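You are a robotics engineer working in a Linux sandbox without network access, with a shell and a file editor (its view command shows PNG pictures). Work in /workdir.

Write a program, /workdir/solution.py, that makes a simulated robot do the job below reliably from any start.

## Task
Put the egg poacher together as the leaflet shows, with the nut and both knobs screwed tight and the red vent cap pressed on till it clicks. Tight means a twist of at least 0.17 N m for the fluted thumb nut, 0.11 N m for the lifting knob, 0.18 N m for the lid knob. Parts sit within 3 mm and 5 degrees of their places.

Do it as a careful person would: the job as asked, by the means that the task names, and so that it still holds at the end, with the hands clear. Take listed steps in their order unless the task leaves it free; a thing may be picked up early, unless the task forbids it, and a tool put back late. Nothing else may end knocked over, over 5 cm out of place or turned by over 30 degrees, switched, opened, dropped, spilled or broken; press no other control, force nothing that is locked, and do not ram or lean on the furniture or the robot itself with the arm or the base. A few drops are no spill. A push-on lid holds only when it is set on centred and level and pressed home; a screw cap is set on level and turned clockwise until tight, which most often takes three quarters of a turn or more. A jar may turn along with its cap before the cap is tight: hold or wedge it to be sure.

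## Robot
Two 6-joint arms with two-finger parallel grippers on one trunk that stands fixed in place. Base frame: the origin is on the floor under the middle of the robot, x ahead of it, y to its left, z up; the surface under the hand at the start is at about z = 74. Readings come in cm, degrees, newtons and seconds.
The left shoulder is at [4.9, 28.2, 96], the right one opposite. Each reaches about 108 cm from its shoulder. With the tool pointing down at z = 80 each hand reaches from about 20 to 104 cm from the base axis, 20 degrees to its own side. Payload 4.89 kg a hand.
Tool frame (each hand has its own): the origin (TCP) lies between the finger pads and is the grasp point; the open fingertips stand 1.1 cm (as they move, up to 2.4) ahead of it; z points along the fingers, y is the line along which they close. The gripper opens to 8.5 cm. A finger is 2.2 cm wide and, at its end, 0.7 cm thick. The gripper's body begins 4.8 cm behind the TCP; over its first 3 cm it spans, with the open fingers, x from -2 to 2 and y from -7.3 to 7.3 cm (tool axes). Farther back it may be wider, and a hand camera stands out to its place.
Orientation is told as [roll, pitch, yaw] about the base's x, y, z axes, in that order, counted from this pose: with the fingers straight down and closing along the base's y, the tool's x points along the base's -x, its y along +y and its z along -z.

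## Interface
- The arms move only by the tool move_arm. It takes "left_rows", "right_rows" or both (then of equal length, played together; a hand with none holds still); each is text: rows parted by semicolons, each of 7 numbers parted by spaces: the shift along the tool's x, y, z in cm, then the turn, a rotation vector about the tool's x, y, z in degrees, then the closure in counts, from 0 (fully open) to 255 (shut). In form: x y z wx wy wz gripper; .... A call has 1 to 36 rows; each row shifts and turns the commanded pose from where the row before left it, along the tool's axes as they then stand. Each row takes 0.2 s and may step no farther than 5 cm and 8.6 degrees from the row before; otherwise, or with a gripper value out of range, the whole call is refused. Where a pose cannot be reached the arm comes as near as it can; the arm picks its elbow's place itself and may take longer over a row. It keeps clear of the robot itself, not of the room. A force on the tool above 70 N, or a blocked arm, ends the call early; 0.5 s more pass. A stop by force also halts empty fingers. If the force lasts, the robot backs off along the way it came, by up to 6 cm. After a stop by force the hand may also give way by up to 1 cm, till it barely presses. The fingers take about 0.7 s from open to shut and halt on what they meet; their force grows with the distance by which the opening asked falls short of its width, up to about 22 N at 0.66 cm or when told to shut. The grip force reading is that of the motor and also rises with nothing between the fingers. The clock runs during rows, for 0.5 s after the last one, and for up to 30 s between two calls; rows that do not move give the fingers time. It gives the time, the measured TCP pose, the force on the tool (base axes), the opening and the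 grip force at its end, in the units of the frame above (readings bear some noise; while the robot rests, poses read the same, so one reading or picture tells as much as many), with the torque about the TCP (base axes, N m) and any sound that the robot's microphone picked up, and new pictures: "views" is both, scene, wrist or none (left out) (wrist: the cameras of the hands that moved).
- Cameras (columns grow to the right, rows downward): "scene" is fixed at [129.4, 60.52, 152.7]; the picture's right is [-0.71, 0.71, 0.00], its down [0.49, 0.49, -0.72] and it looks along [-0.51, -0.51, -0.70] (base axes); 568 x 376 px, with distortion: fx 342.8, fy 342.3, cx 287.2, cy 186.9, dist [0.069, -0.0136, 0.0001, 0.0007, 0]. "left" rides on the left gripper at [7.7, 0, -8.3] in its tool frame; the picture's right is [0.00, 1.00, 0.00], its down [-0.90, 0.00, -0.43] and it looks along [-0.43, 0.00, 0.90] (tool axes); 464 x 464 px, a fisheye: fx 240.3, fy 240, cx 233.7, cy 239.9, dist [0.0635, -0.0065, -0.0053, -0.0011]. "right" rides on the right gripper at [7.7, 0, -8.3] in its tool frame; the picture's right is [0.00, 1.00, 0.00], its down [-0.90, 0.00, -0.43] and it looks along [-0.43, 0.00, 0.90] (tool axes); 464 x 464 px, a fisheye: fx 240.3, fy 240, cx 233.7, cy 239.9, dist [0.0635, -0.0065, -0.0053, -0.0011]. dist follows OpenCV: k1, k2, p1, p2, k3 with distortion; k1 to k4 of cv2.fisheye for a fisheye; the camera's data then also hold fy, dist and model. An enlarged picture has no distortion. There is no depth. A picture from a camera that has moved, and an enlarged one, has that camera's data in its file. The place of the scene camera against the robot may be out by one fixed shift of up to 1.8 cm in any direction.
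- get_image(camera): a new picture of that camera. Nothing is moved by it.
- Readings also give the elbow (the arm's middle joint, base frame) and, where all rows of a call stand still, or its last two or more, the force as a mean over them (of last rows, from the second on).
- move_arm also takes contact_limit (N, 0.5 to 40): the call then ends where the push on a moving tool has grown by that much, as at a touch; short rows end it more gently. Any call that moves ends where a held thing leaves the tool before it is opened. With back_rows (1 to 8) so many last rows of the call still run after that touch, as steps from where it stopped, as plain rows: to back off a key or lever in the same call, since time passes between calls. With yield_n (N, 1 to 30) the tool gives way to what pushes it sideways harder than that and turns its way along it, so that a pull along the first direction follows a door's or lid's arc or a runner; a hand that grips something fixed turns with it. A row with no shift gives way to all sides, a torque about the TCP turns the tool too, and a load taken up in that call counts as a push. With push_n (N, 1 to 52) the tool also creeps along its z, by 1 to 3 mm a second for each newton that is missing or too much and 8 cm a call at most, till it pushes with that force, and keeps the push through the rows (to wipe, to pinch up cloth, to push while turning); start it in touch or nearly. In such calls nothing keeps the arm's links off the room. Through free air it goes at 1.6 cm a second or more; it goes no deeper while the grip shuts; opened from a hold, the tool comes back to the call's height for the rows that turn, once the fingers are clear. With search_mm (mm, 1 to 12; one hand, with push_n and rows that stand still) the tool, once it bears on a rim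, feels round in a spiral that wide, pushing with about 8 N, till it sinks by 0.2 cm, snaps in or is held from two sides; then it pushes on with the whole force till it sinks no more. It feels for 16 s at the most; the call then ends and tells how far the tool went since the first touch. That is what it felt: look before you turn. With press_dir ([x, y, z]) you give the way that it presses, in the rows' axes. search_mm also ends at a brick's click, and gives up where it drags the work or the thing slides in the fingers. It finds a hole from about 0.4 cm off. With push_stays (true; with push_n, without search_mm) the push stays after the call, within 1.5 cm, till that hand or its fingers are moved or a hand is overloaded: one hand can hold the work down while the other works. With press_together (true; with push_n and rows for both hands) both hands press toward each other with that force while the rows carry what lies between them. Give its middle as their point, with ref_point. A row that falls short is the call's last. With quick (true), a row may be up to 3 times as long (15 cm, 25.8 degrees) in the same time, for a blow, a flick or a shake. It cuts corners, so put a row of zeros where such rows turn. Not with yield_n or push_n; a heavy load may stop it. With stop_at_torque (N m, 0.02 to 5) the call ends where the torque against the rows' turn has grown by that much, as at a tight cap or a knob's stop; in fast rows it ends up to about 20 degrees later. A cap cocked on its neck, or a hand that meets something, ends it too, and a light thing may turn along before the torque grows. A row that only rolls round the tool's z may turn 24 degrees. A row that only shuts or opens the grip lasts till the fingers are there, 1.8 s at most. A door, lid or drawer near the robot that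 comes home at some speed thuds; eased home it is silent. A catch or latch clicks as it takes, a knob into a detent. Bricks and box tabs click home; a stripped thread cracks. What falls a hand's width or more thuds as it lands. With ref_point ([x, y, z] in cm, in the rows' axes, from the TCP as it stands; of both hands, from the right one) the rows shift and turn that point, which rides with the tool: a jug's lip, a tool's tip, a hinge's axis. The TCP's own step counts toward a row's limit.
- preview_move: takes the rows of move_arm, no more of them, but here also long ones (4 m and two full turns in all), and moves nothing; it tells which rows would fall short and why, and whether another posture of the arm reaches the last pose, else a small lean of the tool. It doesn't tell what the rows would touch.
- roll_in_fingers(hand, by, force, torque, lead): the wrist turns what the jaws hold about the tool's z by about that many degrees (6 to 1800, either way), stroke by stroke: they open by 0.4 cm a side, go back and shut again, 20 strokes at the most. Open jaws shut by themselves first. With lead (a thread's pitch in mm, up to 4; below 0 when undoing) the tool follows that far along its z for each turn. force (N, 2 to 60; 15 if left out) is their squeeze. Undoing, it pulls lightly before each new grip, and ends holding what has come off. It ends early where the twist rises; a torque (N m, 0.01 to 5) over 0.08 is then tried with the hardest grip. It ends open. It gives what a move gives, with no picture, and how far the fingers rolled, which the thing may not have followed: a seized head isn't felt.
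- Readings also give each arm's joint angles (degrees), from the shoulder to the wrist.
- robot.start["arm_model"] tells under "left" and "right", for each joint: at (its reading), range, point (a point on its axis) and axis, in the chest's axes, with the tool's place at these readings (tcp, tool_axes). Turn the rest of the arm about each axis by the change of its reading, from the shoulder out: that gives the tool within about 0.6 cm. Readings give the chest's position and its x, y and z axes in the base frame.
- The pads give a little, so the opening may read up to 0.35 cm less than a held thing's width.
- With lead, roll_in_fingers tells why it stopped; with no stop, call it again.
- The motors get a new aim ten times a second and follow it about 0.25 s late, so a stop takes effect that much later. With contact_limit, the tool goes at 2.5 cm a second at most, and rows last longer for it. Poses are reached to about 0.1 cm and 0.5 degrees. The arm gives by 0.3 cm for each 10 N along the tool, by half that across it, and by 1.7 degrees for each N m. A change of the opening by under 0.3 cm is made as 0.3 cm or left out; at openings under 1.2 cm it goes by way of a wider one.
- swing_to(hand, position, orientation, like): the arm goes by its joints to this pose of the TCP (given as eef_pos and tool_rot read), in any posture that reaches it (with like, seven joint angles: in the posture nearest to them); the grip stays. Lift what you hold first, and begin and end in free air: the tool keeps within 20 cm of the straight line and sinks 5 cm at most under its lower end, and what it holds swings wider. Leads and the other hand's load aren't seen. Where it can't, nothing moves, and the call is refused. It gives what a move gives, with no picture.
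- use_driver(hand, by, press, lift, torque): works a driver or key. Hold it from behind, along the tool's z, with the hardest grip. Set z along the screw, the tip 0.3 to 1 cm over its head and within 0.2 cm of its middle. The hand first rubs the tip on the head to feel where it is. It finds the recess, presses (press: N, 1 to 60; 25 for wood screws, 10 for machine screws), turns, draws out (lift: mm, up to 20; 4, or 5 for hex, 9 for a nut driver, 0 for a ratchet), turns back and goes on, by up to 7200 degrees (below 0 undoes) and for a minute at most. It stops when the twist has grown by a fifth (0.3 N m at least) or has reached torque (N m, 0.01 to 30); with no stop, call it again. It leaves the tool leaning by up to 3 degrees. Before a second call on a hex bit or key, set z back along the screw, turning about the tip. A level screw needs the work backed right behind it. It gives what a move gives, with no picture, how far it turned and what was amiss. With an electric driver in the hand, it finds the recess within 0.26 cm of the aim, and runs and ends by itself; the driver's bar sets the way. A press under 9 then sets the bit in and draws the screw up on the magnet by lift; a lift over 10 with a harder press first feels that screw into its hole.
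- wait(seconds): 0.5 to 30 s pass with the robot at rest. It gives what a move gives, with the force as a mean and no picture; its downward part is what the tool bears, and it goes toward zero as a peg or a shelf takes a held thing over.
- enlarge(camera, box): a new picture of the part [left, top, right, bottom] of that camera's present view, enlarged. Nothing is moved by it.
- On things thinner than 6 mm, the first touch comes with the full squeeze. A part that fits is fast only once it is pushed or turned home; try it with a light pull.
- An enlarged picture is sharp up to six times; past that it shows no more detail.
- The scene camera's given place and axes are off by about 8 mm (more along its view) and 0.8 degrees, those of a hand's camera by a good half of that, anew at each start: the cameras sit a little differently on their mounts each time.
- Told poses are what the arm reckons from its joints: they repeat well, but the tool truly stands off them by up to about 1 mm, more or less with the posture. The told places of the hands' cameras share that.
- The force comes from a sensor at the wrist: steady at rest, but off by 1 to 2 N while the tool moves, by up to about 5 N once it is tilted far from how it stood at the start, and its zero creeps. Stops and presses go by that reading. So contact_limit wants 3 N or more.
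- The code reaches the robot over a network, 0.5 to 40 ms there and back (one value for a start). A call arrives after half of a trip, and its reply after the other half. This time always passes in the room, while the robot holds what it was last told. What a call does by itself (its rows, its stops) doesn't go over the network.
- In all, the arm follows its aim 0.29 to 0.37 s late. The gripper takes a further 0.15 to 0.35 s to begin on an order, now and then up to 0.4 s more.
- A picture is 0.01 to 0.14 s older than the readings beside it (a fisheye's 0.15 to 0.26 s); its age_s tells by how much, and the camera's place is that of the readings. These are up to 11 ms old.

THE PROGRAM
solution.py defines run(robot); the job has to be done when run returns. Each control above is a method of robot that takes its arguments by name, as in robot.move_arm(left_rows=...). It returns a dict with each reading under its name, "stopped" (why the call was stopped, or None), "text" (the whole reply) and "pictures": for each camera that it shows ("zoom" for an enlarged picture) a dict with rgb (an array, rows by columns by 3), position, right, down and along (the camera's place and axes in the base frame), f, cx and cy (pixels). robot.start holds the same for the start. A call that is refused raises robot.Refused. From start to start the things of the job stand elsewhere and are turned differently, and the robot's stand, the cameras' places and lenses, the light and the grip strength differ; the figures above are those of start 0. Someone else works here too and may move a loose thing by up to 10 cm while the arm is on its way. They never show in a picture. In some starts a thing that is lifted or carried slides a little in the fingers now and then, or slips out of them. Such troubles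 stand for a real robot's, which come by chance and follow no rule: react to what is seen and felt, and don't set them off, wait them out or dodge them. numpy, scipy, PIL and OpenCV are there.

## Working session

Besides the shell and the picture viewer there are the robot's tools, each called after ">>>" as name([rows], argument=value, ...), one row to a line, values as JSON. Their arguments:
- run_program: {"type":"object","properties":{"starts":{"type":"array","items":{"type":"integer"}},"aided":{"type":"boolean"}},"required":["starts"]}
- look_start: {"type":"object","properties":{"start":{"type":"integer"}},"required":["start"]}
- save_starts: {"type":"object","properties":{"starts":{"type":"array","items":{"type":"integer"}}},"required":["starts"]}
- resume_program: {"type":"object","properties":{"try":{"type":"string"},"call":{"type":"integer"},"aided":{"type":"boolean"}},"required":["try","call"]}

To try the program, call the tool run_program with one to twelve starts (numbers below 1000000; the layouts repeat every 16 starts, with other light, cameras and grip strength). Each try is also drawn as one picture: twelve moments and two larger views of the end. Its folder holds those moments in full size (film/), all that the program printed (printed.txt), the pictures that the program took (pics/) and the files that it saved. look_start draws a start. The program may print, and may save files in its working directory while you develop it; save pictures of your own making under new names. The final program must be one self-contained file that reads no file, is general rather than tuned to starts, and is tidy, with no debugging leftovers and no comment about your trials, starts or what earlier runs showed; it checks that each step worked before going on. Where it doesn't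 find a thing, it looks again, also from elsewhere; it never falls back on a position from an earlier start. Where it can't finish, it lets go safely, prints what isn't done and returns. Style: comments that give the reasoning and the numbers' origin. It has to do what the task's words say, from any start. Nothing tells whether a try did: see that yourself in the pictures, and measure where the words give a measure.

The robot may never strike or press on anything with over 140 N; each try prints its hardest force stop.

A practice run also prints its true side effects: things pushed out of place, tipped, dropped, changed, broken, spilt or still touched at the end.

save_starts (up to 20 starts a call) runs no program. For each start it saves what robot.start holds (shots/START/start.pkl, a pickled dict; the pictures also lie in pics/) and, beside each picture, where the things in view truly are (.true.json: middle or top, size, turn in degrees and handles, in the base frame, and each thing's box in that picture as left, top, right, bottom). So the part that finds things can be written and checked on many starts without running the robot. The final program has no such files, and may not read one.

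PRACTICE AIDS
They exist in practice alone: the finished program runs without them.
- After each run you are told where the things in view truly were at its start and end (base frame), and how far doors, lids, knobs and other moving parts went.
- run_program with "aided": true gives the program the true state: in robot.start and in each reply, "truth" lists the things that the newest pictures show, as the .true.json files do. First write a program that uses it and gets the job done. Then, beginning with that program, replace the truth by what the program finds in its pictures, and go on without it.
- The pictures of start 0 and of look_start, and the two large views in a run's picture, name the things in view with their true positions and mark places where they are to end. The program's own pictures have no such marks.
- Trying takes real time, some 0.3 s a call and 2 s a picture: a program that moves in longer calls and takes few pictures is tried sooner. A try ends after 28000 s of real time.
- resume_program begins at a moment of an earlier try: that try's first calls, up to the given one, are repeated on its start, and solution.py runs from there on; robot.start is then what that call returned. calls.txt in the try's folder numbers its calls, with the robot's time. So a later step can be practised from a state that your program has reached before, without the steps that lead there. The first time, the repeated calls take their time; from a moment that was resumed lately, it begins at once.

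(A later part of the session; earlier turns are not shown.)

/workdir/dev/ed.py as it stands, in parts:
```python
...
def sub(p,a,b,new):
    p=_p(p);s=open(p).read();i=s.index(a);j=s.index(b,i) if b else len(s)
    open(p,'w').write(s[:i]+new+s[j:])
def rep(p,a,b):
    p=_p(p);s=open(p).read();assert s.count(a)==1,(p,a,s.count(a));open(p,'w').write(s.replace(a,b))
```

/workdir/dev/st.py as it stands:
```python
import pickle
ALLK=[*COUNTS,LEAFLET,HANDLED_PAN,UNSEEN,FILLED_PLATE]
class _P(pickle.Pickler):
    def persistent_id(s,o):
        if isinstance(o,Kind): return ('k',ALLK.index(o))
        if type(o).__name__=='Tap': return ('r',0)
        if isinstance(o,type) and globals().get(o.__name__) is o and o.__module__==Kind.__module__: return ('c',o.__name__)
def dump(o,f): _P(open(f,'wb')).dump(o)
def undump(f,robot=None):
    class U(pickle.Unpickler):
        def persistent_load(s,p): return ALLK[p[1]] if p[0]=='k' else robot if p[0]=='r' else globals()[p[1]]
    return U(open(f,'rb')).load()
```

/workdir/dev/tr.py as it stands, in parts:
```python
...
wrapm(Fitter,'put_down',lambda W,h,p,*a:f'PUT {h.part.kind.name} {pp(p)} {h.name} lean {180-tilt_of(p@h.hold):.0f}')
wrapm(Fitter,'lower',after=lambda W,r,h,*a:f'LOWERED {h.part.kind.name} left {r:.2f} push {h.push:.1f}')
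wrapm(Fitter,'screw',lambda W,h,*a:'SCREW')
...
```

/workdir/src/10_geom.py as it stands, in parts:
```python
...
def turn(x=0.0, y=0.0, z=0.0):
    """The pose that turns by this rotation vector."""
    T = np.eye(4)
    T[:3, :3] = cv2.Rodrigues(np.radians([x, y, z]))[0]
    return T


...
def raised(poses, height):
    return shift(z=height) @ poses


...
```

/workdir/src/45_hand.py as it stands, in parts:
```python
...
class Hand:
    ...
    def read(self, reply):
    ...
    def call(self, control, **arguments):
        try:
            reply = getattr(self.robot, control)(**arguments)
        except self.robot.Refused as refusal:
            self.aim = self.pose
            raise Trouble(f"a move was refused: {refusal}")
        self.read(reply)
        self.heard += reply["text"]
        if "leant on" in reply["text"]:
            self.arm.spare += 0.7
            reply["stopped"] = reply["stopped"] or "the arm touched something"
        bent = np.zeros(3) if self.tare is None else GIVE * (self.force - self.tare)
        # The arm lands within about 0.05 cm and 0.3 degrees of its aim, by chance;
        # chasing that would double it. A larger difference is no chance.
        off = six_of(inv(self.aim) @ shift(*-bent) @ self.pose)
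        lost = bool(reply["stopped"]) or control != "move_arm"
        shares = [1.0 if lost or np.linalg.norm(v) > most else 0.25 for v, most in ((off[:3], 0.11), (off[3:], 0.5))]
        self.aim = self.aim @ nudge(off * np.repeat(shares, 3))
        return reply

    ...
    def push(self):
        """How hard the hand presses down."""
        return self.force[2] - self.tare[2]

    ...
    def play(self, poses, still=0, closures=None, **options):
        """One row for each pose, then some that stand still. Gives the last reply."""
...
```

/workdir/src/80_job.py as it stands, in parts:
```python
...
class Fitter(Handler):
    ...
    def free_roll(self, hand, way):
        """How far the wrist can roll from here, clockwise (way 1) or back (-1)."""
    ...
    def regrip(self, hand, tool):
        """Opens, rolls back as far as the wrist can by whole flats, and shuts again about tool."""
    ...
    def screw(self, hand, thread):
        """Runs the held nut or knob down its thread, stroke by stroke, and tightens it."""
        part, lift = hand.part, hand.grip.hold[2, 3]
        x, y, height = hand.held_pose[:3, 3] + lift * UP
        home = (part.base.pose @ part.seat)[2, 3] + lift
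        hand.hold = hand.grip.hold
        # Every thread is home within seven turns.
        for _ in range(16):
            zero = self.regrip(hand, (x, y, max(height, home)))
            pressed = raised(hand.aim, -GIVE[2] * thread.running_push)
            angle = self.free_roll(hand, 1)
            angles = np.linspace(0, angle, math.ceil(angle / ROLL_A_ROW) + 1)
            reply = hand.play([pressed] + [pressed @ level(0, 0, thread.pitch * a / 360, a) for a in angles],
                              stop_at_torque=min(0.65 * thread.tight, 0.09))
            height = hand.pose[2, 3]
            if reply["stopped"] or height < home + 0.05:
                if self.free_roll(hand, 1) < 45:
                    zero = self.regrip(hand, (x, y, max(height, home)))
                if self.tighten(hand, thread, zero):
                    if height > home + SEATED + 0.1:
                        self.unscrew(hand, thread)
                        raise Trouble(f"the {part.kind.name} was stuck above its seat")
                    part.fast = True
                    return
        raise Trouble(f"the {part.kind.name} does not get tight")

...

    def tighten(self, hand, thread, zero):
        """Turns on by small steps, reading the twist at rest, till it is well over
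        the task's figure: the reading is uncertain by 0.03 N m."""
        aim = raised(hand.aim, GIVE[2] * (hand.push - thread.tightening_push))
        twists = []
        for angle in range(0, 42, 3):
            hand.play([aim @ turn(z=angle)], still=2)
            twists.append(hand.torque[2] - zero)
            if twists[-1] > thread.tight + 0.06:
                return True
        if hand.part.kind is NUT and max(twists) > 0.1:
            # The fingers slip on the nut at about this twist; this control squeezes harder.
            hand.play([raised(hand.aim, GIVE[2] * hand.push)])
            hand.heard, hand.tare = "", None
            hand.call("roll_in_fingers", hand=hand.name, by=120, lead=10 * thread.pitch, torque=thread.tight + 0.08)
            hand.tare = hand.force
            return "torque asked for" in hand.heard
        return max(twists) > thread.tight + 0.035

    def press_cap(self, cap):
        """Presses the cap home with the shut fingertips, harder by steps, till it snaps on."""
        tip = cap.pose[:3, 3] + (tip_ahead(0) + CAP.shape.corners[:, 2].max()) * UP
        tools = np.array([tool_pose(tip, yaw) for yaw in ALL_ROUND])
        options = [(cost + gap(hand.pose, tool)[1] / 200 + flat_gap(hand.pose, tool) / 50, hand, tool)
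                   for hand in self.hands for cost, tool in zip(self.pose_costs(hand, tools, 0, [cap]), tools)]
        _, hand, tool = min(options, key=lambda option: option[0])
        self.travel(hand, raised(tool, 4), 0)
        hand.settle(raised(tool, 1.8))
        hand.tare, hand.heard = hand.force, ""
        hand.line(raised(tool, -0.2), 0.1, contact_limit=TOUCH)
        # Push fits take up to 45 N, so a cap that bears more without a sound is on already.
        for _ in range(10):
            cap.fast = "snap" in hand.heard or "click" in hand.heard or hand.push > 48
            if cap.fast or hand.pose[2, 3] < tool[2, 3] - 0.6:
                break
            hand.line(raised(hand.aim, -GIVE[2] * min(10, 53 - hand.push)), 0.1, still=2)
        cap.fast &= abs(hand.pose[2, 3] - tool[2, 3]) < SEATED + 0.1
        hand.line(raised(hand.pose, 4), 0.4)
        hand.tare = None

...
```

```bash
cd /workdir && cp -r src src_bak_ctx11 && python3 - <<'EOF'
exec(open('/workdir/dev/ed.py').read())
rep('80_job','''                if self.tighten(hand, thread, zero):
                    if height''','''                if self.tighten(hand, thread, zero, (x, y, max(height, home))):
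                    if height''')
sub('80_job','    def tighten(self','    def press_cap(','''    def tighten(self, hand, thread, zero, tool):
        """Turns on by small steps, reading the twist at rest, till it is well over
        the task's figure: the reading is uncertain by 0.03 N m."""
        aim = raised(hand.aim, GIVE[2] * (hand.push - thread.tightening_push))
        twists = []
        for angle in range(0, 42, 3):
            hand.play([aim @ turn(z=angle)], still=2)
            twists.append(hand.torque[2] - zero)
            if twists[-1] > thread.tight + 0.06:
                return True
        if hand.part.kind is NUT and max(twists) > 0.1:
            return self.wring(hand, thread, tool)
        return max(twists) > thread.tight + 0.035

    def wring(self, hand, thread, tool):
        """On the smooth nut a weak grip slips little above the task's figure. But the nut creeps on
        under the slipping fingers, by about 1 degree or 0.01 N m for each 300 degrees of theirs.
        The pads relax as soon as the wrist halts, so only the higher readings tell the twist."""
        twists = []
        for _ in range(10):
            zero = self.regrip(hand, tool)
            aim = hand.aim
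            for angle in range(15, self.free_roll(hand, 1) + 1, 15):
                hand.play([aim @ turn(z=angle)])
                twists.append(hand.torque[2] - zero)
                crept = 0.01 * 15 * len(twists) / 300
                if len(twists) >= 10 and np.percentile(twists, 80) + crept > thread.tight + 0.04:
                    return True
        return False

''')
EOF
cat dev/ed.py; sed -i 's/push {h.push:.1f}/push {h.push if h.tare is not None else 0:.1f}/; s/lambda W,h,t,z:f.TIGHTEN zero {z}./lambda W,h,t,z,p:f"TIGHTEN zero {z}"/' dev/tr.py; echo "wrapm(Fitter,'wring',lambda *a:'WRING')" >> dev/tr.py; grep -n "\.push" src/*.py
```

```text
import os
os.chdir('/workdir')
def _p(p): return p if os.path.exists(p) else f'/workdir/src/{p}.py'
def sub(p,a,b,new):
    p=_p(p);s=open(p).read();i=s.index(a);j=s.index(b,i) if b else len(s)
    open(p,'w').write(s[:i]+new+s[j:])
def rep(p,a,b):
    p=_p(p);s=open(p).read();assert s.count(a)==1,(p,a,s.count(a));open(p,'w').write(s.replace(a,b))
src/70_fit.py:100:        if hand.tare is not None and hand.push > 3:
src/70_fit.py:101:            hand.line(raised(hand.aim, -GIVE[2] * (1 - hand.push)))
src/80_job.py:110:                hand.line(raised(hand.pose, 0.12 - GIVE[2] * hand.push), still=1)
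src/80_job.py:185:        unloaded = raised(hand.aim, GIVE[2] * hand.push)
src/80_job.py:203:        first = raised(hand.aim, GIVE[2] * (hand.push - min(thread.running_push, 5)))
src/80_job.py:237:        hand.play([raised(hand.aim, GIVE[2] * hand.push)])
src/80_job.py:249:        aim = raised(hand.aim, GIVE[2] * (hand.push - thread.tightening_push))
src/80_job.py:289:            cap.fast = "snap" in hand.heard or "click" in hand.heard or hand.push > 48
src/80_job.py:292:            hand.line(raised(hand.aim, -GIVE[2] * min(10, 53 - hand.push)), 0.1, still=2)
```

```bash
cd /workdir && cat dev/c0.py | head -40; tail -40 runs/028_start67/log.txt | cut -c1-220
```

```text
exec(open('/workdir/dev/lib.py').read())
exec(open('/workdir/dev/st.py').read())
import time
def pp(T): return f"({T[0,3]:.2f} {T[1,3]:.2f} {T[2,3]:.2f} y{yaw_of(T):.1f} t{tilt_of(T):.1f})"
def crop(v,shape,pose,size=440,r=2.6,dr=True):
    c=v.pixels(apply(pose,shape.middle));h=r/v.pixel_size(apply(pose,shape.middle));k=size/2/h
    M=np.array([[k,0,size/2-k*c[0]],[0,k,size/2-k*c[1]]])
    im=cv2.warpAffine(cv2.convertScaleAbs(np.ascontiguousarray(v.rgb[:,:,::-1]),alpha=1.2),M,(size,size),flags=cv2.INTER_CUBIC)
    if dr:
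        for u in v.outline(shape,pose,500)[1]: cv2.circle(im,tuple(np.rint(M@[*u,1]).astype(int)),1,(0,255,0),-1)
    return im
def wides(name=None):
    for f in sorted(glob.glob('/workdir/runs/*/wide_*.pkl'),key=lambda f:(f.split('/')[-2],int(f.split('_')[-1][:-4]))):
        W,view,part,last,tr=undump(f)
        if name in (None,part.kind.name) and tr and tr[0][0][2]>70: yield f[14:],W,view,part,last,tr
see insert plate (74.11 -5.08 77.62 y89.7 t0.0) moved [-0.18 -0.07 0.00 0.00 0.00 -0.69] share 0.79
    ev (74.11 -5.08 77.62 y89.7 t0.0) 499 0.99
  #369 t720.4 move_arm9 {'contact_limit': 6.0} r p[68.62 -10.18 84.48] r[-0.3 0.1 42.9] F[-0.2 0.1 0.3] T[-0.01 -0.02 0.04] op1.81 
  #370 t721.4 move_arm2  r p[68.7 -10.43 84.62] r[-0.3 0.1 42.9] F[0.3 0.3 0.1] T[-0.05 0.08 0.03] op1.81 
  #371 t722.5 move_arm2  r p[68.69 -10.29 84.5] r[-0.3 0.1 42.9] F[-0.2 0.0 0.0] T[0.0 -0.01 0.03] op1.81 
  #372 t729.6 move_arm36 {'contact_limit': 4.0} r p[68.72 -10.28 80.99] r[-0.3 0.1 42.9] F[0.3 0.2 0.9] T[-0.02 0.06 0.03] op1.81 stopped in row 33 (right hand): the force on the tool changed by as much as was asked; the
LOWERED cup left 0.02 push 0.9 (12s)
  #373 t731.5 move_arm5  r p[68.73 -10.28 80.99] r[-0.3 0.1 42.9] F[0.1 0.4 0.5] T[-0.04 0.02 0.04] op2.67 
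  #374 t733.8 move_arm8  r p[68.69 -10.28 86.03] r[-0.3 0.1 42.9] F[-0.2 -0.4 0.4] T[0.08 0.0 0.02] op2.67 
  #375 t736.2 move_arm9  r p[68.28 -9.75 90.6] r[0.4 0.0 27.3] F[-0.1 0.0 -0.4] T[0.0 -0.01 0.04] op8.53 
  #376 t736.2 enlarge {'camera': 'right', 'box': [150, 179, 358, 387]}  
  #377 t736.2 enlarge {'camera': 'right', 'box': [313, 278, 418, 383]}  
see see_seated pan (74.07 -5.06 73.97 y89.5 t0.0) moved [-0.18 -0.04 0.00 0.00 0.00 -0.44] share 0.88
    ev (74.07 -5.06 73.97 y89.5 t0.0) 393 0.88
  #378 t736.2 enlarge {'camera': 'right', 'box': [159, 179, 338, 358]}  
see see_seated plate (74.08 -5.06 77.62 y89.8 t0.0) moved [0.20 0.06 0.00 0.00 0.00 0.53] share 0.97
    ev (74.08 -5.06 77.62 y89.8 t0.0) 581 0.97
  #379 t736.2 enlarge {'camera': 'right', 'box': [192, 193, 284, 285]}  
see see_seated cup (70.44 -8.70 75.32 y-135.8 t0.0) moved [-0.04 0.02 0.00 0.00 0.00 -0.57] share 1.00
    ev (70.44 -8.70 75.32 y-135.8 t0.0) 925 1.00
INSPECT cup [-0.04 0.02 0.00 0.00 0.00 -0.57] -> None (5s)
STEP 8 cup call 379 t 736.2
TAKE cup (99.35 22.47 73.97 y-178.5 t0.0) left lean 17 cost 0.7 width 6.8 fits False
  #380 t743.0 move_arm22  r p[48.0 -58.03 111.87] r[0.0 0.1 0.3] F[0.1 -0.1 0.6] T[0.01 0.05 0.03] op8.53 
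  #381 t749.0 move_arm26  l p[97.79 23.12 82.01] r[0.0 -16.8 -28.5] F[1.3 0.6 0.9] T[-0.06 0.23 -0.04] op8.53 
  #382 t749.0 enlarge {'camera': 'left', 'box': [160, 179, 311, 330]}  
see seize cup (99.55 22.27 73.97 y-178.0 t0.0) moved [-0.20 0.21 0.00 0.00 0.00 0.48] share 0.98
    ev (99.55 22.27 73.97 y-178.0 t0.0) 1117 0.98
  #383 t751.1 move_arm3  l p[98.4 22.91 81.21] r[0.0 -16.7 -28.4] F[0.8 -0.2 0.6] T[0.03 0.14 -0.01] op8.53 
  #384 t753.3 move_arm8 {'contact_limit': 6.0} l p[99.43 22.39 77.37] r[0.0 -16.7 -28.5] F[1.2 0.1 0.6] T[0.0 0.18 -0.02] op8.53 
  #385 t755.6 move_arm5  l p[99.43 22.4 77.49] r[0.0 -16.8 -28.2] F[1.0 -0.3 3.4] T[0.04 0.15 -0.02] op6.48 
  #386 t755.6 enlarge {'camera': 'left', 'box': [129, 190, 336, 397]}  
see seize cup (99.55 22.12 73.97 y-180.0 t0.0) moved [0.00 0.14 0.00 0.00 0.00 -1.96] share 0.70
  #387 t757.8 move_arm7  l p[98.14 23.06 82.17] r[0.0 -16.8 -28.2] F[1.5 -0.4 -0.4] T[0.06 0.2 -0.04] op6.48 
hold vs grip [0.08 0.18 -0.11 -0.52 0.20 -1.72] bias [-0.02 0.01 -0.00 0.08 0.15 -0.02] share 0.70 (17s)
PUT cup (85.27 27.03 73.97 y-148.5 t0.0) left lean 17
  #388 t762.1 move_arm18  l p[83.6 27.06 82.16] r[-0.1 -16.9 3.2] F[1.3 0.0 0.3] T[0.02 0.19 0.03] op6.48 
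  #389 t762.1 enlarge {'camera': 'left', 'box': [127, 191, 333, 397]}  
slid 0.05 hold vs grip [0.11 0.17 -0.07 -0.52 0.32 -1.76] (1s)
  #390 t764.6 move_arm8 {'contact_limit': 6.0} l p[85.0 27.26 78.87] r[-0.1 -16.9 3.7] F[0.9 0.1 0.8] T[-0.01 0.15 0.01] op5.36 stopped in row 8 (left hand): the held thing left the tool; the commanded pose is now the me
```

```bash
cd /workdir && python3 - <<'EOF'
exec(open('/workdir/dev/ed.py').read())
rep('45_hand','''        return self.force[2] - self.tare[2]''','''        return 0.0 if self.tare is None else self.force[2] - self.tare[2]''')
rep('70_fit','if hand.tare is not None and hand.push > 3:','if hand.push > 3:')
rep('45_hand','''        self.read(reply)
        self.heard += reply["text"]
''','''        # After a slip the fingers need a moment to shut and show it.
        self.read(self.robot.wait(seconds=1) if "left the tool" in reply["text"] else reply)
        self.heard += reply["text"]
''')
EOF
grep -v "^  #\|^    ev" runs/028_start66/log.txt | cut -c1-200 | sed -n 8,70p; cat runs/028_start66/printed.txt | head -20; cat src/25_parts.py | sed -n 1,263p
```

```text
scan  (10s)
SURVEY table 73.93 leaflet(64.40 -3.00 73.93 y1.0 t0.0); cup(80.60 23.57 73.93 y-162.9 t0.0); plate(59.96 -49.41 73.93 y2.2 t0.0); cup(85.82 45.45 73.93 y55.5 t0.0); vent cap(97.10 -7.14 73.93 y-0.0 t
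STEP 0 handle call 77 t 102.9
TAKE handle (92.34 10.66 73.93 y81.3 t0.0) left lean 6 cost 0.2 width 2.45 fits True
see seize handle (92.19 10.65 73.93 y81.0 t0.0) moved [-0.04 0.15 0.00 0.00 0.00 -0.36] share 0.93
see seize handle (92.23 10.58 73.93 y80.8 t0.0) moved [-0.06 -0.06 0.00 0.00 0.00 -0.18] share 0.89
hold vs grip [-0.11 0.08 0.01 0.01 0.30 -0.09] bias [-0.01 -0.00 0.04 -0.00 0.25 -0.01] share 0.89 (18s)
TROUBLE in insert : the handle has slipped out of the fingers
FIND handle
CLUES [85.8 12.8 74.7]2.5:0.60 [84.3 13.7 77.5]2.5:0.60 [73.5  8.  74.7]2.5:0.35 [73.6  8.7 77. ]2.5:0.35 [75.9 21.8 74.7]2.5:0.26 [ 84.1 -10.1  75.2]9.0:0.20 [ 84.1 -10.1  78.7]9.0:0.20 [ 84.1 -10.1 
hint (85.01 3.68 74.00 y83.7 t2.9) 1.45 (9s)
hint (81.88 8.74 81.13 y83.3 t51.7) 1.18 (8s)
hint (73.00 1.36 73.50 y98.7 t47.3) 0.58 (6s)
hint (69.63 4.64 71.42 y64.2 t44.8) 0.53 (5s)
hint (71.90 14.50 83.86 y38.4 t49.1) 0.45 (3s)
hint (75.21 -12.05 75.00 y58.8 t33.2) 0.56 (4s)
hint (78.29 -11.12 75.53 y71.6 t32.8) 0.46 (5s)
hint (81.12 -20.68 77.37 y49.1 t40.3) 0.20 (4s)
hint (85.30 3.62 73.60 y83.8 t0.4) 1.14 (6s)
EXAMINE (85.01 3.68 74.00 y83.7 t2.9)
see examine handle (85.07 3.65 73.93 y83.7 t0.0) moved [0.00 -0.03 0.00 0.00 0.00 -0.07] share 0.96
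EXAMINED True (85.07 3.65 73.93 y83.7 t0.0) fallen False (20s)
FOUND (85.07 3.65 73.93 y83.7 t0.0) (75s)
STEP 0 handle call 102 t 171.6
TROUBLE in stand : no way was found to move the handle
STEP 0 handle call 102 t 171.6
TROUBLE in stand : no way was found to move the handle
STEP 0 handle call 102 t 171.6
TROUBLE in stand : no way was found to move the handle
STEP 0 handle call 102 t 171.6
TROUBLE in stand : no way was found to move the handle
STEP 0 handle call 102 t 171.6
TROUBLE in stand : no way was found to move the handle
STEP 0 handle call 102 t 171.6
TROUBLE in stand : no way was found to move the handle
STEP 0 handle call 102 t 171.6
TROUBLE in stand : no way was found to move the handle
STEP 0 handle call 102 t 171.6
TROUBLE in stand : no way was found to move the handle
STEP 0 handle call 102 t 171.6
TROUBLE in stand : no way was found to move the handle
STEP 0 handle call 102 t 171.6
TROUBLE in stand : no way was found to move the handle
STEP 0 handle call 102 t 171.6
TROUBLE in stand : no way was found to move the handle
STEP 0 handle call 102 t 171.6
TROUBLE in stand : no way was found to move the handle
STEP 0 handle call 102 t 171.6
TROUBLE in stand : no way was found to move the handle
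CLEAR
Trying again, since the handle has slipped out of the fingers.
Trying again, since no way was found to move the handle.
Trying again, since no way was found to move the handle.
Trying again, since no way was found to move the handle.
Trying again, since no way was found to move the handle.
Trying again, since no way was found to move the handle.
Trying again, since no way was found to move the handle.
Trying again, since no way was found to move the handle.
Trying again, since no way was found to move the handle.
Trying again, since no way was found to move the handle.
Trying again, since no way was found to move the handle.
Trying again, since no way was found to move the handle.
Trying again, since no way was found to move the handle.
Trying again, since no way was found to move the handle.
Stopped, since the handle could not be fitted. Not done: handle, nut, trivet, plate, lifting knob, cup, cup, cup, cup, lid, finger guard, lid knob, vent cap
# ----------------------------------------------------------------------------
# The parts. Sizes are measured from enlarged pictures. Each part's origin lies
# on its axis at its foot; the handle's is the hole at its inner end.
# ----------------------------------------------------------------------------

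FULL_OPENING = 8.52


def tip_ahead(opening):
    """How far the fingertips stand ahead of the TCP: they swing on a 5.75 cm
    link, from the stated 1.1 cm when open to 2.4 cm when shut."""
    return math.sqrt(5.75 ** 2 - (opening / 2 - 0.56) ** 2) - 3.3


# hold is the tool's pose in the part's frame; fits says that the part can be
# put in its place with this grip, and not only be moved about the table.
Grip = namedtuple("Grip", "hold width opening cost fits")
LEANS = (0, 6, -6, 12, -12, 17, -17, 22, -22, 27, -27, 32, -32, 37, -37, 44, -44, 50)
ROLLS = (0, 8, -8, 15, -15)


def grip_at(tip, heading, lean, width, fits, play=1.6, roll=0.0, cost=0.0):
    """The grip whose fingertips' middle lies at tip. Upright fingers are liked best."""
    hold = level(*tip, heading) @ turn(y=-lean) @ turn(x=roll) @ TOOL_DOWN @ shift(z=-tip_ahead(width))
    return Grip(hold, width, min(width + play, FULL_OPENING), cost + abs(lean) / 25 + abs(roll) / 12, fits)


def pinch(floor, width, headings, fit_lean=-1, x=0.0, rolls=(0,), **more):
    """Grips on an upright piece at x, with the fingertips no lower than floor.
    Leaning fingers reach farther; their lowest corner then stays near the
    piece's axis, so that the pads still cover it."""
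    grips = []
    for heading, lean, roll in itertools.product(headings, LEANS, rolls):
        a, way = math.radians(lean), math.radians(heading)
        ahead = np.sign(lean) * (1.1 * math.cos(a) - 1.1 + 0.6 * min(1, abs(lean) / 25))
        rise = 1.1 * abs(math.sin(a)) + width / 2 * abs(math.sin(math.radians(roll)))
        tip = x + ahead * math.cos(way), ahead * math.sin(way), floor + rise
        grips.append(grip_at(tip, heading, lean, width, abs(lean) <= fit_lean and not roll, roll=roll, **more))
    return grips


def tab_grips():
    """A cup goes into the pan held by the two narrow edges of its tab: between
    tab and pan wall there is no room for a finger. The pads end 0.15 cm outside
    the tab, and can lean only away from the wall. With the camera on the outer
    side the fingers hide most of the cup."""
    grips = []
    for lean in (0, 12, 22):
        a = math.radians(lean)
        tip = 3.45 + 0.3 * math.tan(a) - 1.1 * math.cos(a), 0, 3.2 + 1.3 * math.tan(a) - 1.1 * math.sin(a)
        grips += [grip_at(tip, 0, lean, 1.8, True, 0.8), grip_at(tip, 180, -lean, 1.8, True, 0.8, cost=0.7)]
    return grips


def fallen_grips(kind, pose):
    """Grips on a small part in any attitude; the fingers close along the level. If that
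    is across its axis, a turn about that line stands it up. The other grips, and those
    with one side of the pads, are for a part that has rolled against something."""
    height, girth = kind.girth
    toward, grips = math.degrees(math.atan2(pose[1, 2], pose[0, 2])), []
    for heading in toward + np.arange(0, 360, 30):
        closing = level(0, 0, 0, heading)[:3, 1]
        if abs(closing @ pose[:3, 2]) < 0.15:
            point, width, leans, cost = apply(pose, (0, 0, height)), girth, range(-66, 67, 6), 0
        else:
            middle = apply(pose, kind.shape.middle)
            spread = (apply(pose, kind.shape.corners) - middle) @ closing
            point, width = middle + closing * (spread.max() + spread.min()) / 2, round(np.ptp(spread), 1)
            leans, cost = range(-48, 49, 12), width / kind.shape.radius
        for lean, depth, aside in itertools.product(leans, (1.0, 0.6, 0.3, 0.1), (0, 0.5, -0.5, 0.8, -0.8)):
            hold = inv(pose) @ tool_pose(point, heading, lean) @ shift(aside, 0, depth - tip_ahead(width))
            grips.append(Grip(hold, width, min(width + 1.6, FULL_OPENING), cost + abs(lean) / 50 + 1 - depth + 2 * aside ** 2, False))
    return grips


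class Kind:
    """shape is what a camera sees, body what the arms must keep clear of.
    The part looks alike after a turn by period (0: after any turn). A part that
    can fall over has a girth: the height and width at which it is then gripped.
    includes names another kind that is drawn as a piece of this shape. patches
    are the pieces that each need a close-up, where one would show too little."""

    def __init__(self, name, shape, body, period, grips=(), girth=None, includes=None, patches=None):
        self.name, self.shape, self.body, self.period = name, shape, body, period
        self.grips, self.girth, self.includes = grips, girth, includes
        self.patches = patches or [shape.corners]

    @cached_property
    def marks(self):
        """What shows how the part is turned: the pieces off its axis, if it has any."""
        solids = [s for s in self.shape.solids if math.hypot(*s.middle[:2]) > 1]
        return Shape(solids, floor=self.shape.floor) if solids else self.shape

    @cached_property
    def whole(self):
        """The shape down to its foot, so that all attitudes are judged alike."""
        shape = copy.copy(self.shape)
        shape.floor = -1
        return shape

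    @cached_property
    def balls(self):
        """Points that fill the part, each with its depth under the surface."""
        step = max(0.7, self.shape.radius / 6)
        low, high = self.shape.corners.min(0), self.shape.corners.max(0)
        axes = [np.linspace(a, b, math.ceil((b - a) / step) + 1) for a, b in zip(low, high)]
        points = np.stack(np.meshgrid(*axes), -1).reshape(-1, 3)
        depth = -distance_to(self.body, np.eye(4), points)
        return np.c_[points, np.maximum(depth, 0)][depth > -0.4 * step]


ALL_ROUND = range(0, 360, 15)
FLATS = np.arange(22.5, 360, 45)        # a grip across an eight-sided piece turns it to these headings
ARMS = (90, 210, 330)                   # the trivet's arms, from the handle (leaflet, step 4)
HOLES = (45, 135, 225, 315)             # the plate's holes (steps 5 and 7)
VENT = -90                              # the lid's vent (the view from above)
HOLE_RING = 5.2
HOLE_DISCS = [(*level(0, 0, 0, a)[:2, 0] * HOLE_RING, 0.3, 3.05) for a in HOLES]
HANDLE_OUTLINE = [(-1.08, -1.1), (13, -1.39), (16.68, -0.97), (16.68, 0.97), (13, 1.39), (-1.08, 1.1)]

PAN = Kind(
    "pan",
    Shape([Solid(rod(9.4, 0, 7, n=96), [(0, 0, 7, 9.18)]), block(9.4, 15.2, -1.37, 1.37, 4.15, 4.6),
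           stud(0.3, 4.6, 6.1, 11.1), stud(0.29, 4.6, 7.0, 13.6)], [ring(9.18, 7, n=96)], floor=4.2),
    [tube(9.2, 9.6, 0, 7), tube(0, 9.4, 0, 0.4), box(9.4, 15.2, 1.4, 2, 4.6), tube(0, 0.3, 4, 6.1, 11.1),
     tube(0, 0.3, 4, 7, 13.6)], 360, patches=[ring(9.4, 7), block(9.4, 15.2, -1.4, 1.4, 4.6, 7)])
HANDLE = Kind(
    "handle",
    Shape([prism(HANDLE_OUTLINE, 0, 1.55)], [ring(r, 1.55, x, n=24) for r, x in ((0.32, 0), (0.32, 2.5), (0.38, 15.15))]),
    [box(-1.1, 16.7, 1.4, 0, 1.6)], 360,
    # It is fitted with the camera toward its inner end, where it sees the holes and the pins.
    [grip for x, width in ((1.0, 2.25), (5.0, 2.45), (7.5, 2.55), (10.0, 2.65), (13.0, 2.75)) for heading in (0, 180)
     for grip in pinch(0.3, width, [heading], 27 if heading == 0 and 4 < x < 11 else -1, x, ROLLS, cost=abs(x - 5) / 5)])
HANDLE_SEAT = shift(11.1, 0, 4.6)
# The handle hides the bracket that showed how the pan is turned, and takes its place.
HANDLED_PAN = Kind(
    "pan",
    Shape([PAN.shape.solids[0], apply(HANDLE_SEAT, HANDLE.shape.corners[:12])], [ring(9.18, 7, n=96)], floor=4.7),
    PAN.body, 360, includes=HANDLE, patches=[ring(9.4, 7), apply(HANDLE_SEAT, HANDLE.shape.corners)])
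NUT = Kind(
    "nut",
    Shape([np.vstack([padded(ring(0.85, 0, n=8), rounded(0.42, 1.35, 2.52, 0.2)), ring(0.8, 1.15)]), rod(0.8, 0, 1.15)],
          [ring(0.42, 0, n=24)]),
    [tube(0, 1.27, 0, 2.5)], 45, pinch(0.8, 2.45, FLATS, 0, rolls=ROLLS), (1.8, 2.45))
TRIVET = Kind(
    "trivet",
    Shape([apply(turn(z=a), block(0, 9, -0.56, 0.56, 0, 0.38)) for a in ARMS]
          + [lathe([(1.42, 0), (1.42, 0.45), (0.9, 0.72)]), rod(0.9, 0.72, 3.2), stud(0.395, 3.2, 5.8)]),
    [box(0, 9, 0.6, 0, 0.4, a) for a in ARMS] + [tube(0, 0.9, 0, 3.2), tube(0, 0.4, 0, 5.8)], 120,
    pinch(1.1, 1.8, ALL_ROUND, 22))
PLATE = Kind(
    "plate",
    Shape([Solid(rod(8.85, 0, 0.3, n=96), HOLE_DISCS), rod(1.1, 0.3, 1.82)],
          [ring(0.41, 1.82, n=24)] + [ring(r, z, x, y) for x, y, z, r in HOLE_DISCS]),
    [tube(0, 8.85, 0, 0.3), tube(0, 1.1, 0, 1.8)], 90, pinch(0.5, 2.05, FLATS, 22))
LIFTING_KNOB = Kind(
    "lifting knob",
    Shape([padded(ring(0.8, 0, n=6), rounded(0.545, 1.4, 2.52, 0.3)), rod(0.9, 0, 1.4)], [ring(0.52, 0, n=24)]),
    [tube(0, 1.35, 0, 2.5)], 60, pinch(0.8, 2.5, range(0, 360, 60), 0, rolls=ROLLS), (1.85, 2.55))
CUP = Kind(
    "cup",
    Shape([rod(3.4, 2.6, 2.9), lathe([(1.9, 0), (2.9, 2.6)]),
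           padded([(x, y) for x in (3.05, 3.15) for y in (-0.74, 0.74)], rounded(0.15, 2.9, 4.8, 0.14))], [ring(2.7, 2.9)]),
    [tube(0, 2.4, 0, 1.3), tube(0, 3.0, 1.3, 2.6), tube(0, 3.4, 2.6, 2.9), box(2.9, 3.3, 0.9, 2.9, 4.8)], 360,
    tab_grips() + pinch(1.5, 6.8, [a for a in ALL_ROUND if abs(wrap(a, 180)) <= 45])
    + pinch(3.2, 0.4, (90, 270), x=3.1, cost=0.5) + pinch(3.1, 1.8, (0, 180), x=3.1, rolls=ROLLS, cost=0.5), (2.75, 6.8))
# Likewise the four cups hide the plate's holes.
FILLED_PLATE = Kind(
    "plate",
    Shape(PLATE.shape.solids + [rod(3.4, 0.3, 0.6, x, y) for x, y, *_ in HOLE_DISCS],
          [ring(2.7, 0.6, x, y) for x, y, *_ in HOLE_DISCS]),
    PLATE.body, 90, includes=CUP)
LID = Kind(
    "lid",
    Shape([Solid(rod(9.8, 0.72, 1.06, n=96), [(0, 0, 1.06, 8.7)]), rod(1.29, 3.2, 4.82), stud(0.39, 4.82, 6.9),
           rod(0.9, 2.1, 3.02, 6.0), stud(0.4, 3.02, 4.1, 6.0)], [ring(8.7, 1.06, n=96)]),
    [tube(0, 9.8, 0, 1.1), tube(0, 7, 0, 2.3), tube(0, 4, 0, 3.1), tube(0, 1.3, 0, 4.8), tube(0, 0.4, 0, 6.9),
     tube(0, 0.9, 0, 3, 6.0), tube(0, 0.4, 0, 4.1, 6.0)], 360, pinch(3.45, 2.6, ALL_ROUND, 30))
GUARD = Kind(
    "finger guard",
    Shape([rod(2.79, 0, 0.4), rod(1.1, 0.4, 1.2)], [ring(0.44, z, n=24) for z in (0, 1.2)]),
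    [tube(0, 2.8, 0, 0.4), tube(0, 1.1, 0, 1.2)], 0, pinch(0.55, 2.2, ALL_ROUND, 22), (0.2, 5.6))
LID_KNOB = Kind(
    "lid knob",
    Shape([lathe(rounded(1.99, 1.55, 2.98, 0.33, 0.38)), rod(1.07, 0, 1.55)], [ring(0.52, 0, n=24)]),
    [tube(0, 2, 1.5, 3), tube(0, 1.05, 0, 1.5)], 0, pinch(1.0, 4.0, ALL_ROUND, 0), (2.27, 4.0))
CAP = Kind(
    "vent cap",
    Shape([lathe(rounded(0.895, 0, 1.68, 0.2))], [ring(0.5, 0, n=24)]),
    [tube(0, 0.9, 0, 1.7)], 0,
    pinch(0.4, 1.8, ALL_ROUND, 12) + pinch(0.75, 1.8, range(0, 360, 10), rolls=ROLLS, play=1.2, cost=0.5), (0.85, 1.8))
# The leaflet's origin is the middle of its lower edge; it faces along x and leans back by 30 degrees.
BOARD = shift(z=0.5) @ turn(y=-30)
LEAFLET = Kind(
    "leaflet",
    Shape([apply(BOARD, block(-0.1, 0, -21, 21, 0, 29.7))]),
    [box(-19.3, 0.2, 21, 0, 0.6)], 360)


class Part:
    def __init__(self, kind, pose):
        self.kind, self.pose = kind, pose
        self.base = None             # the part that it sits on, once it is in its place
        self.seat = None             # and that place, in the frame of the base
        self.riders = []             # the parts that sit on it
        self.lost = False            # it has to be looked for
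        self.fallen = False          # it lies tilted, or on something else than the table
        self.fast = False            # it is screwed tight or pressed home
        self.checked = False         # it has been seen to sit as it should
        self.swept = 0               # how often it has been swept nearer
        self.catches = 0             # how often it has caught on its way in
        self.allowance = np.zeros(2)     # and how far to the side it is therefore aimed
        self.misses = []             # the hands, and their poses, with which a grip on it failed

    @property
    def look(self):
        """What it is fitted with in pictures."""
        if any(rider.kind is NUT and rider.fast for rider in self.riders):
            return HANDLED_PAN
        return FILLED_PLATE if sum(rider.kind is CUP for rider in self.riders) == len(HOLES) else self.kind

    @property
    def loose(self):
        return self.base is None and self.kind not in (PAN, LEAFLET)

    @property
    def astray(self):
        """Nothing is known of where it is."""
        return self.lost and self.loose

    def join(self, base, seat):
        self.base, self.seat = base, seat
        base.riders.append(self)

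    def part_from_base(self):
        self.base.riders.remove(self)
        self.base, self.fast, self.checked = None, False, False

    def move(self, pose):
        for rider in self.riders:
            rider.move(pose @ inv(self.pose) @ rider.pose)
        self.pose = pose

    def covers(self, point):
        """Whether the part stands on this spot of the table."""
        return self.distance(np.array([(*point[:2], self.pose[2, 3] + z) for z in (0.15, 1.0)])).min() < 0.3

    def distance(self, points):
        near = distance_to(self.kind.body, self.pose, points)
        if self.kind is LEAFLET:
            near = np.minimum(near, distance_to([box(-0.6, 0.1, 21, 0, 30)], self.pose @ BOARD, points))
        return near

    @property
    def middle(self):
        return apply(self.pose, self.kind.shape.middle)


COUNTS = {PAN: 1, LID: 1, PLATE: 1, TRIVET: 1, HANDLE: 1, CUP: 4, GUARD: 1, LID_KNOB: 1, NUT: 1, LIFTING_KNOB: 1, CAP: 1}
# Until the table has been seen, the arms keep out of a block as high as the leaflet.
UNSEEN = Kind("unseen", Shape([block(22, 130, -90, 90, 0, 27)]), [box(22, 130, 90, 0, 27)], 0)
```

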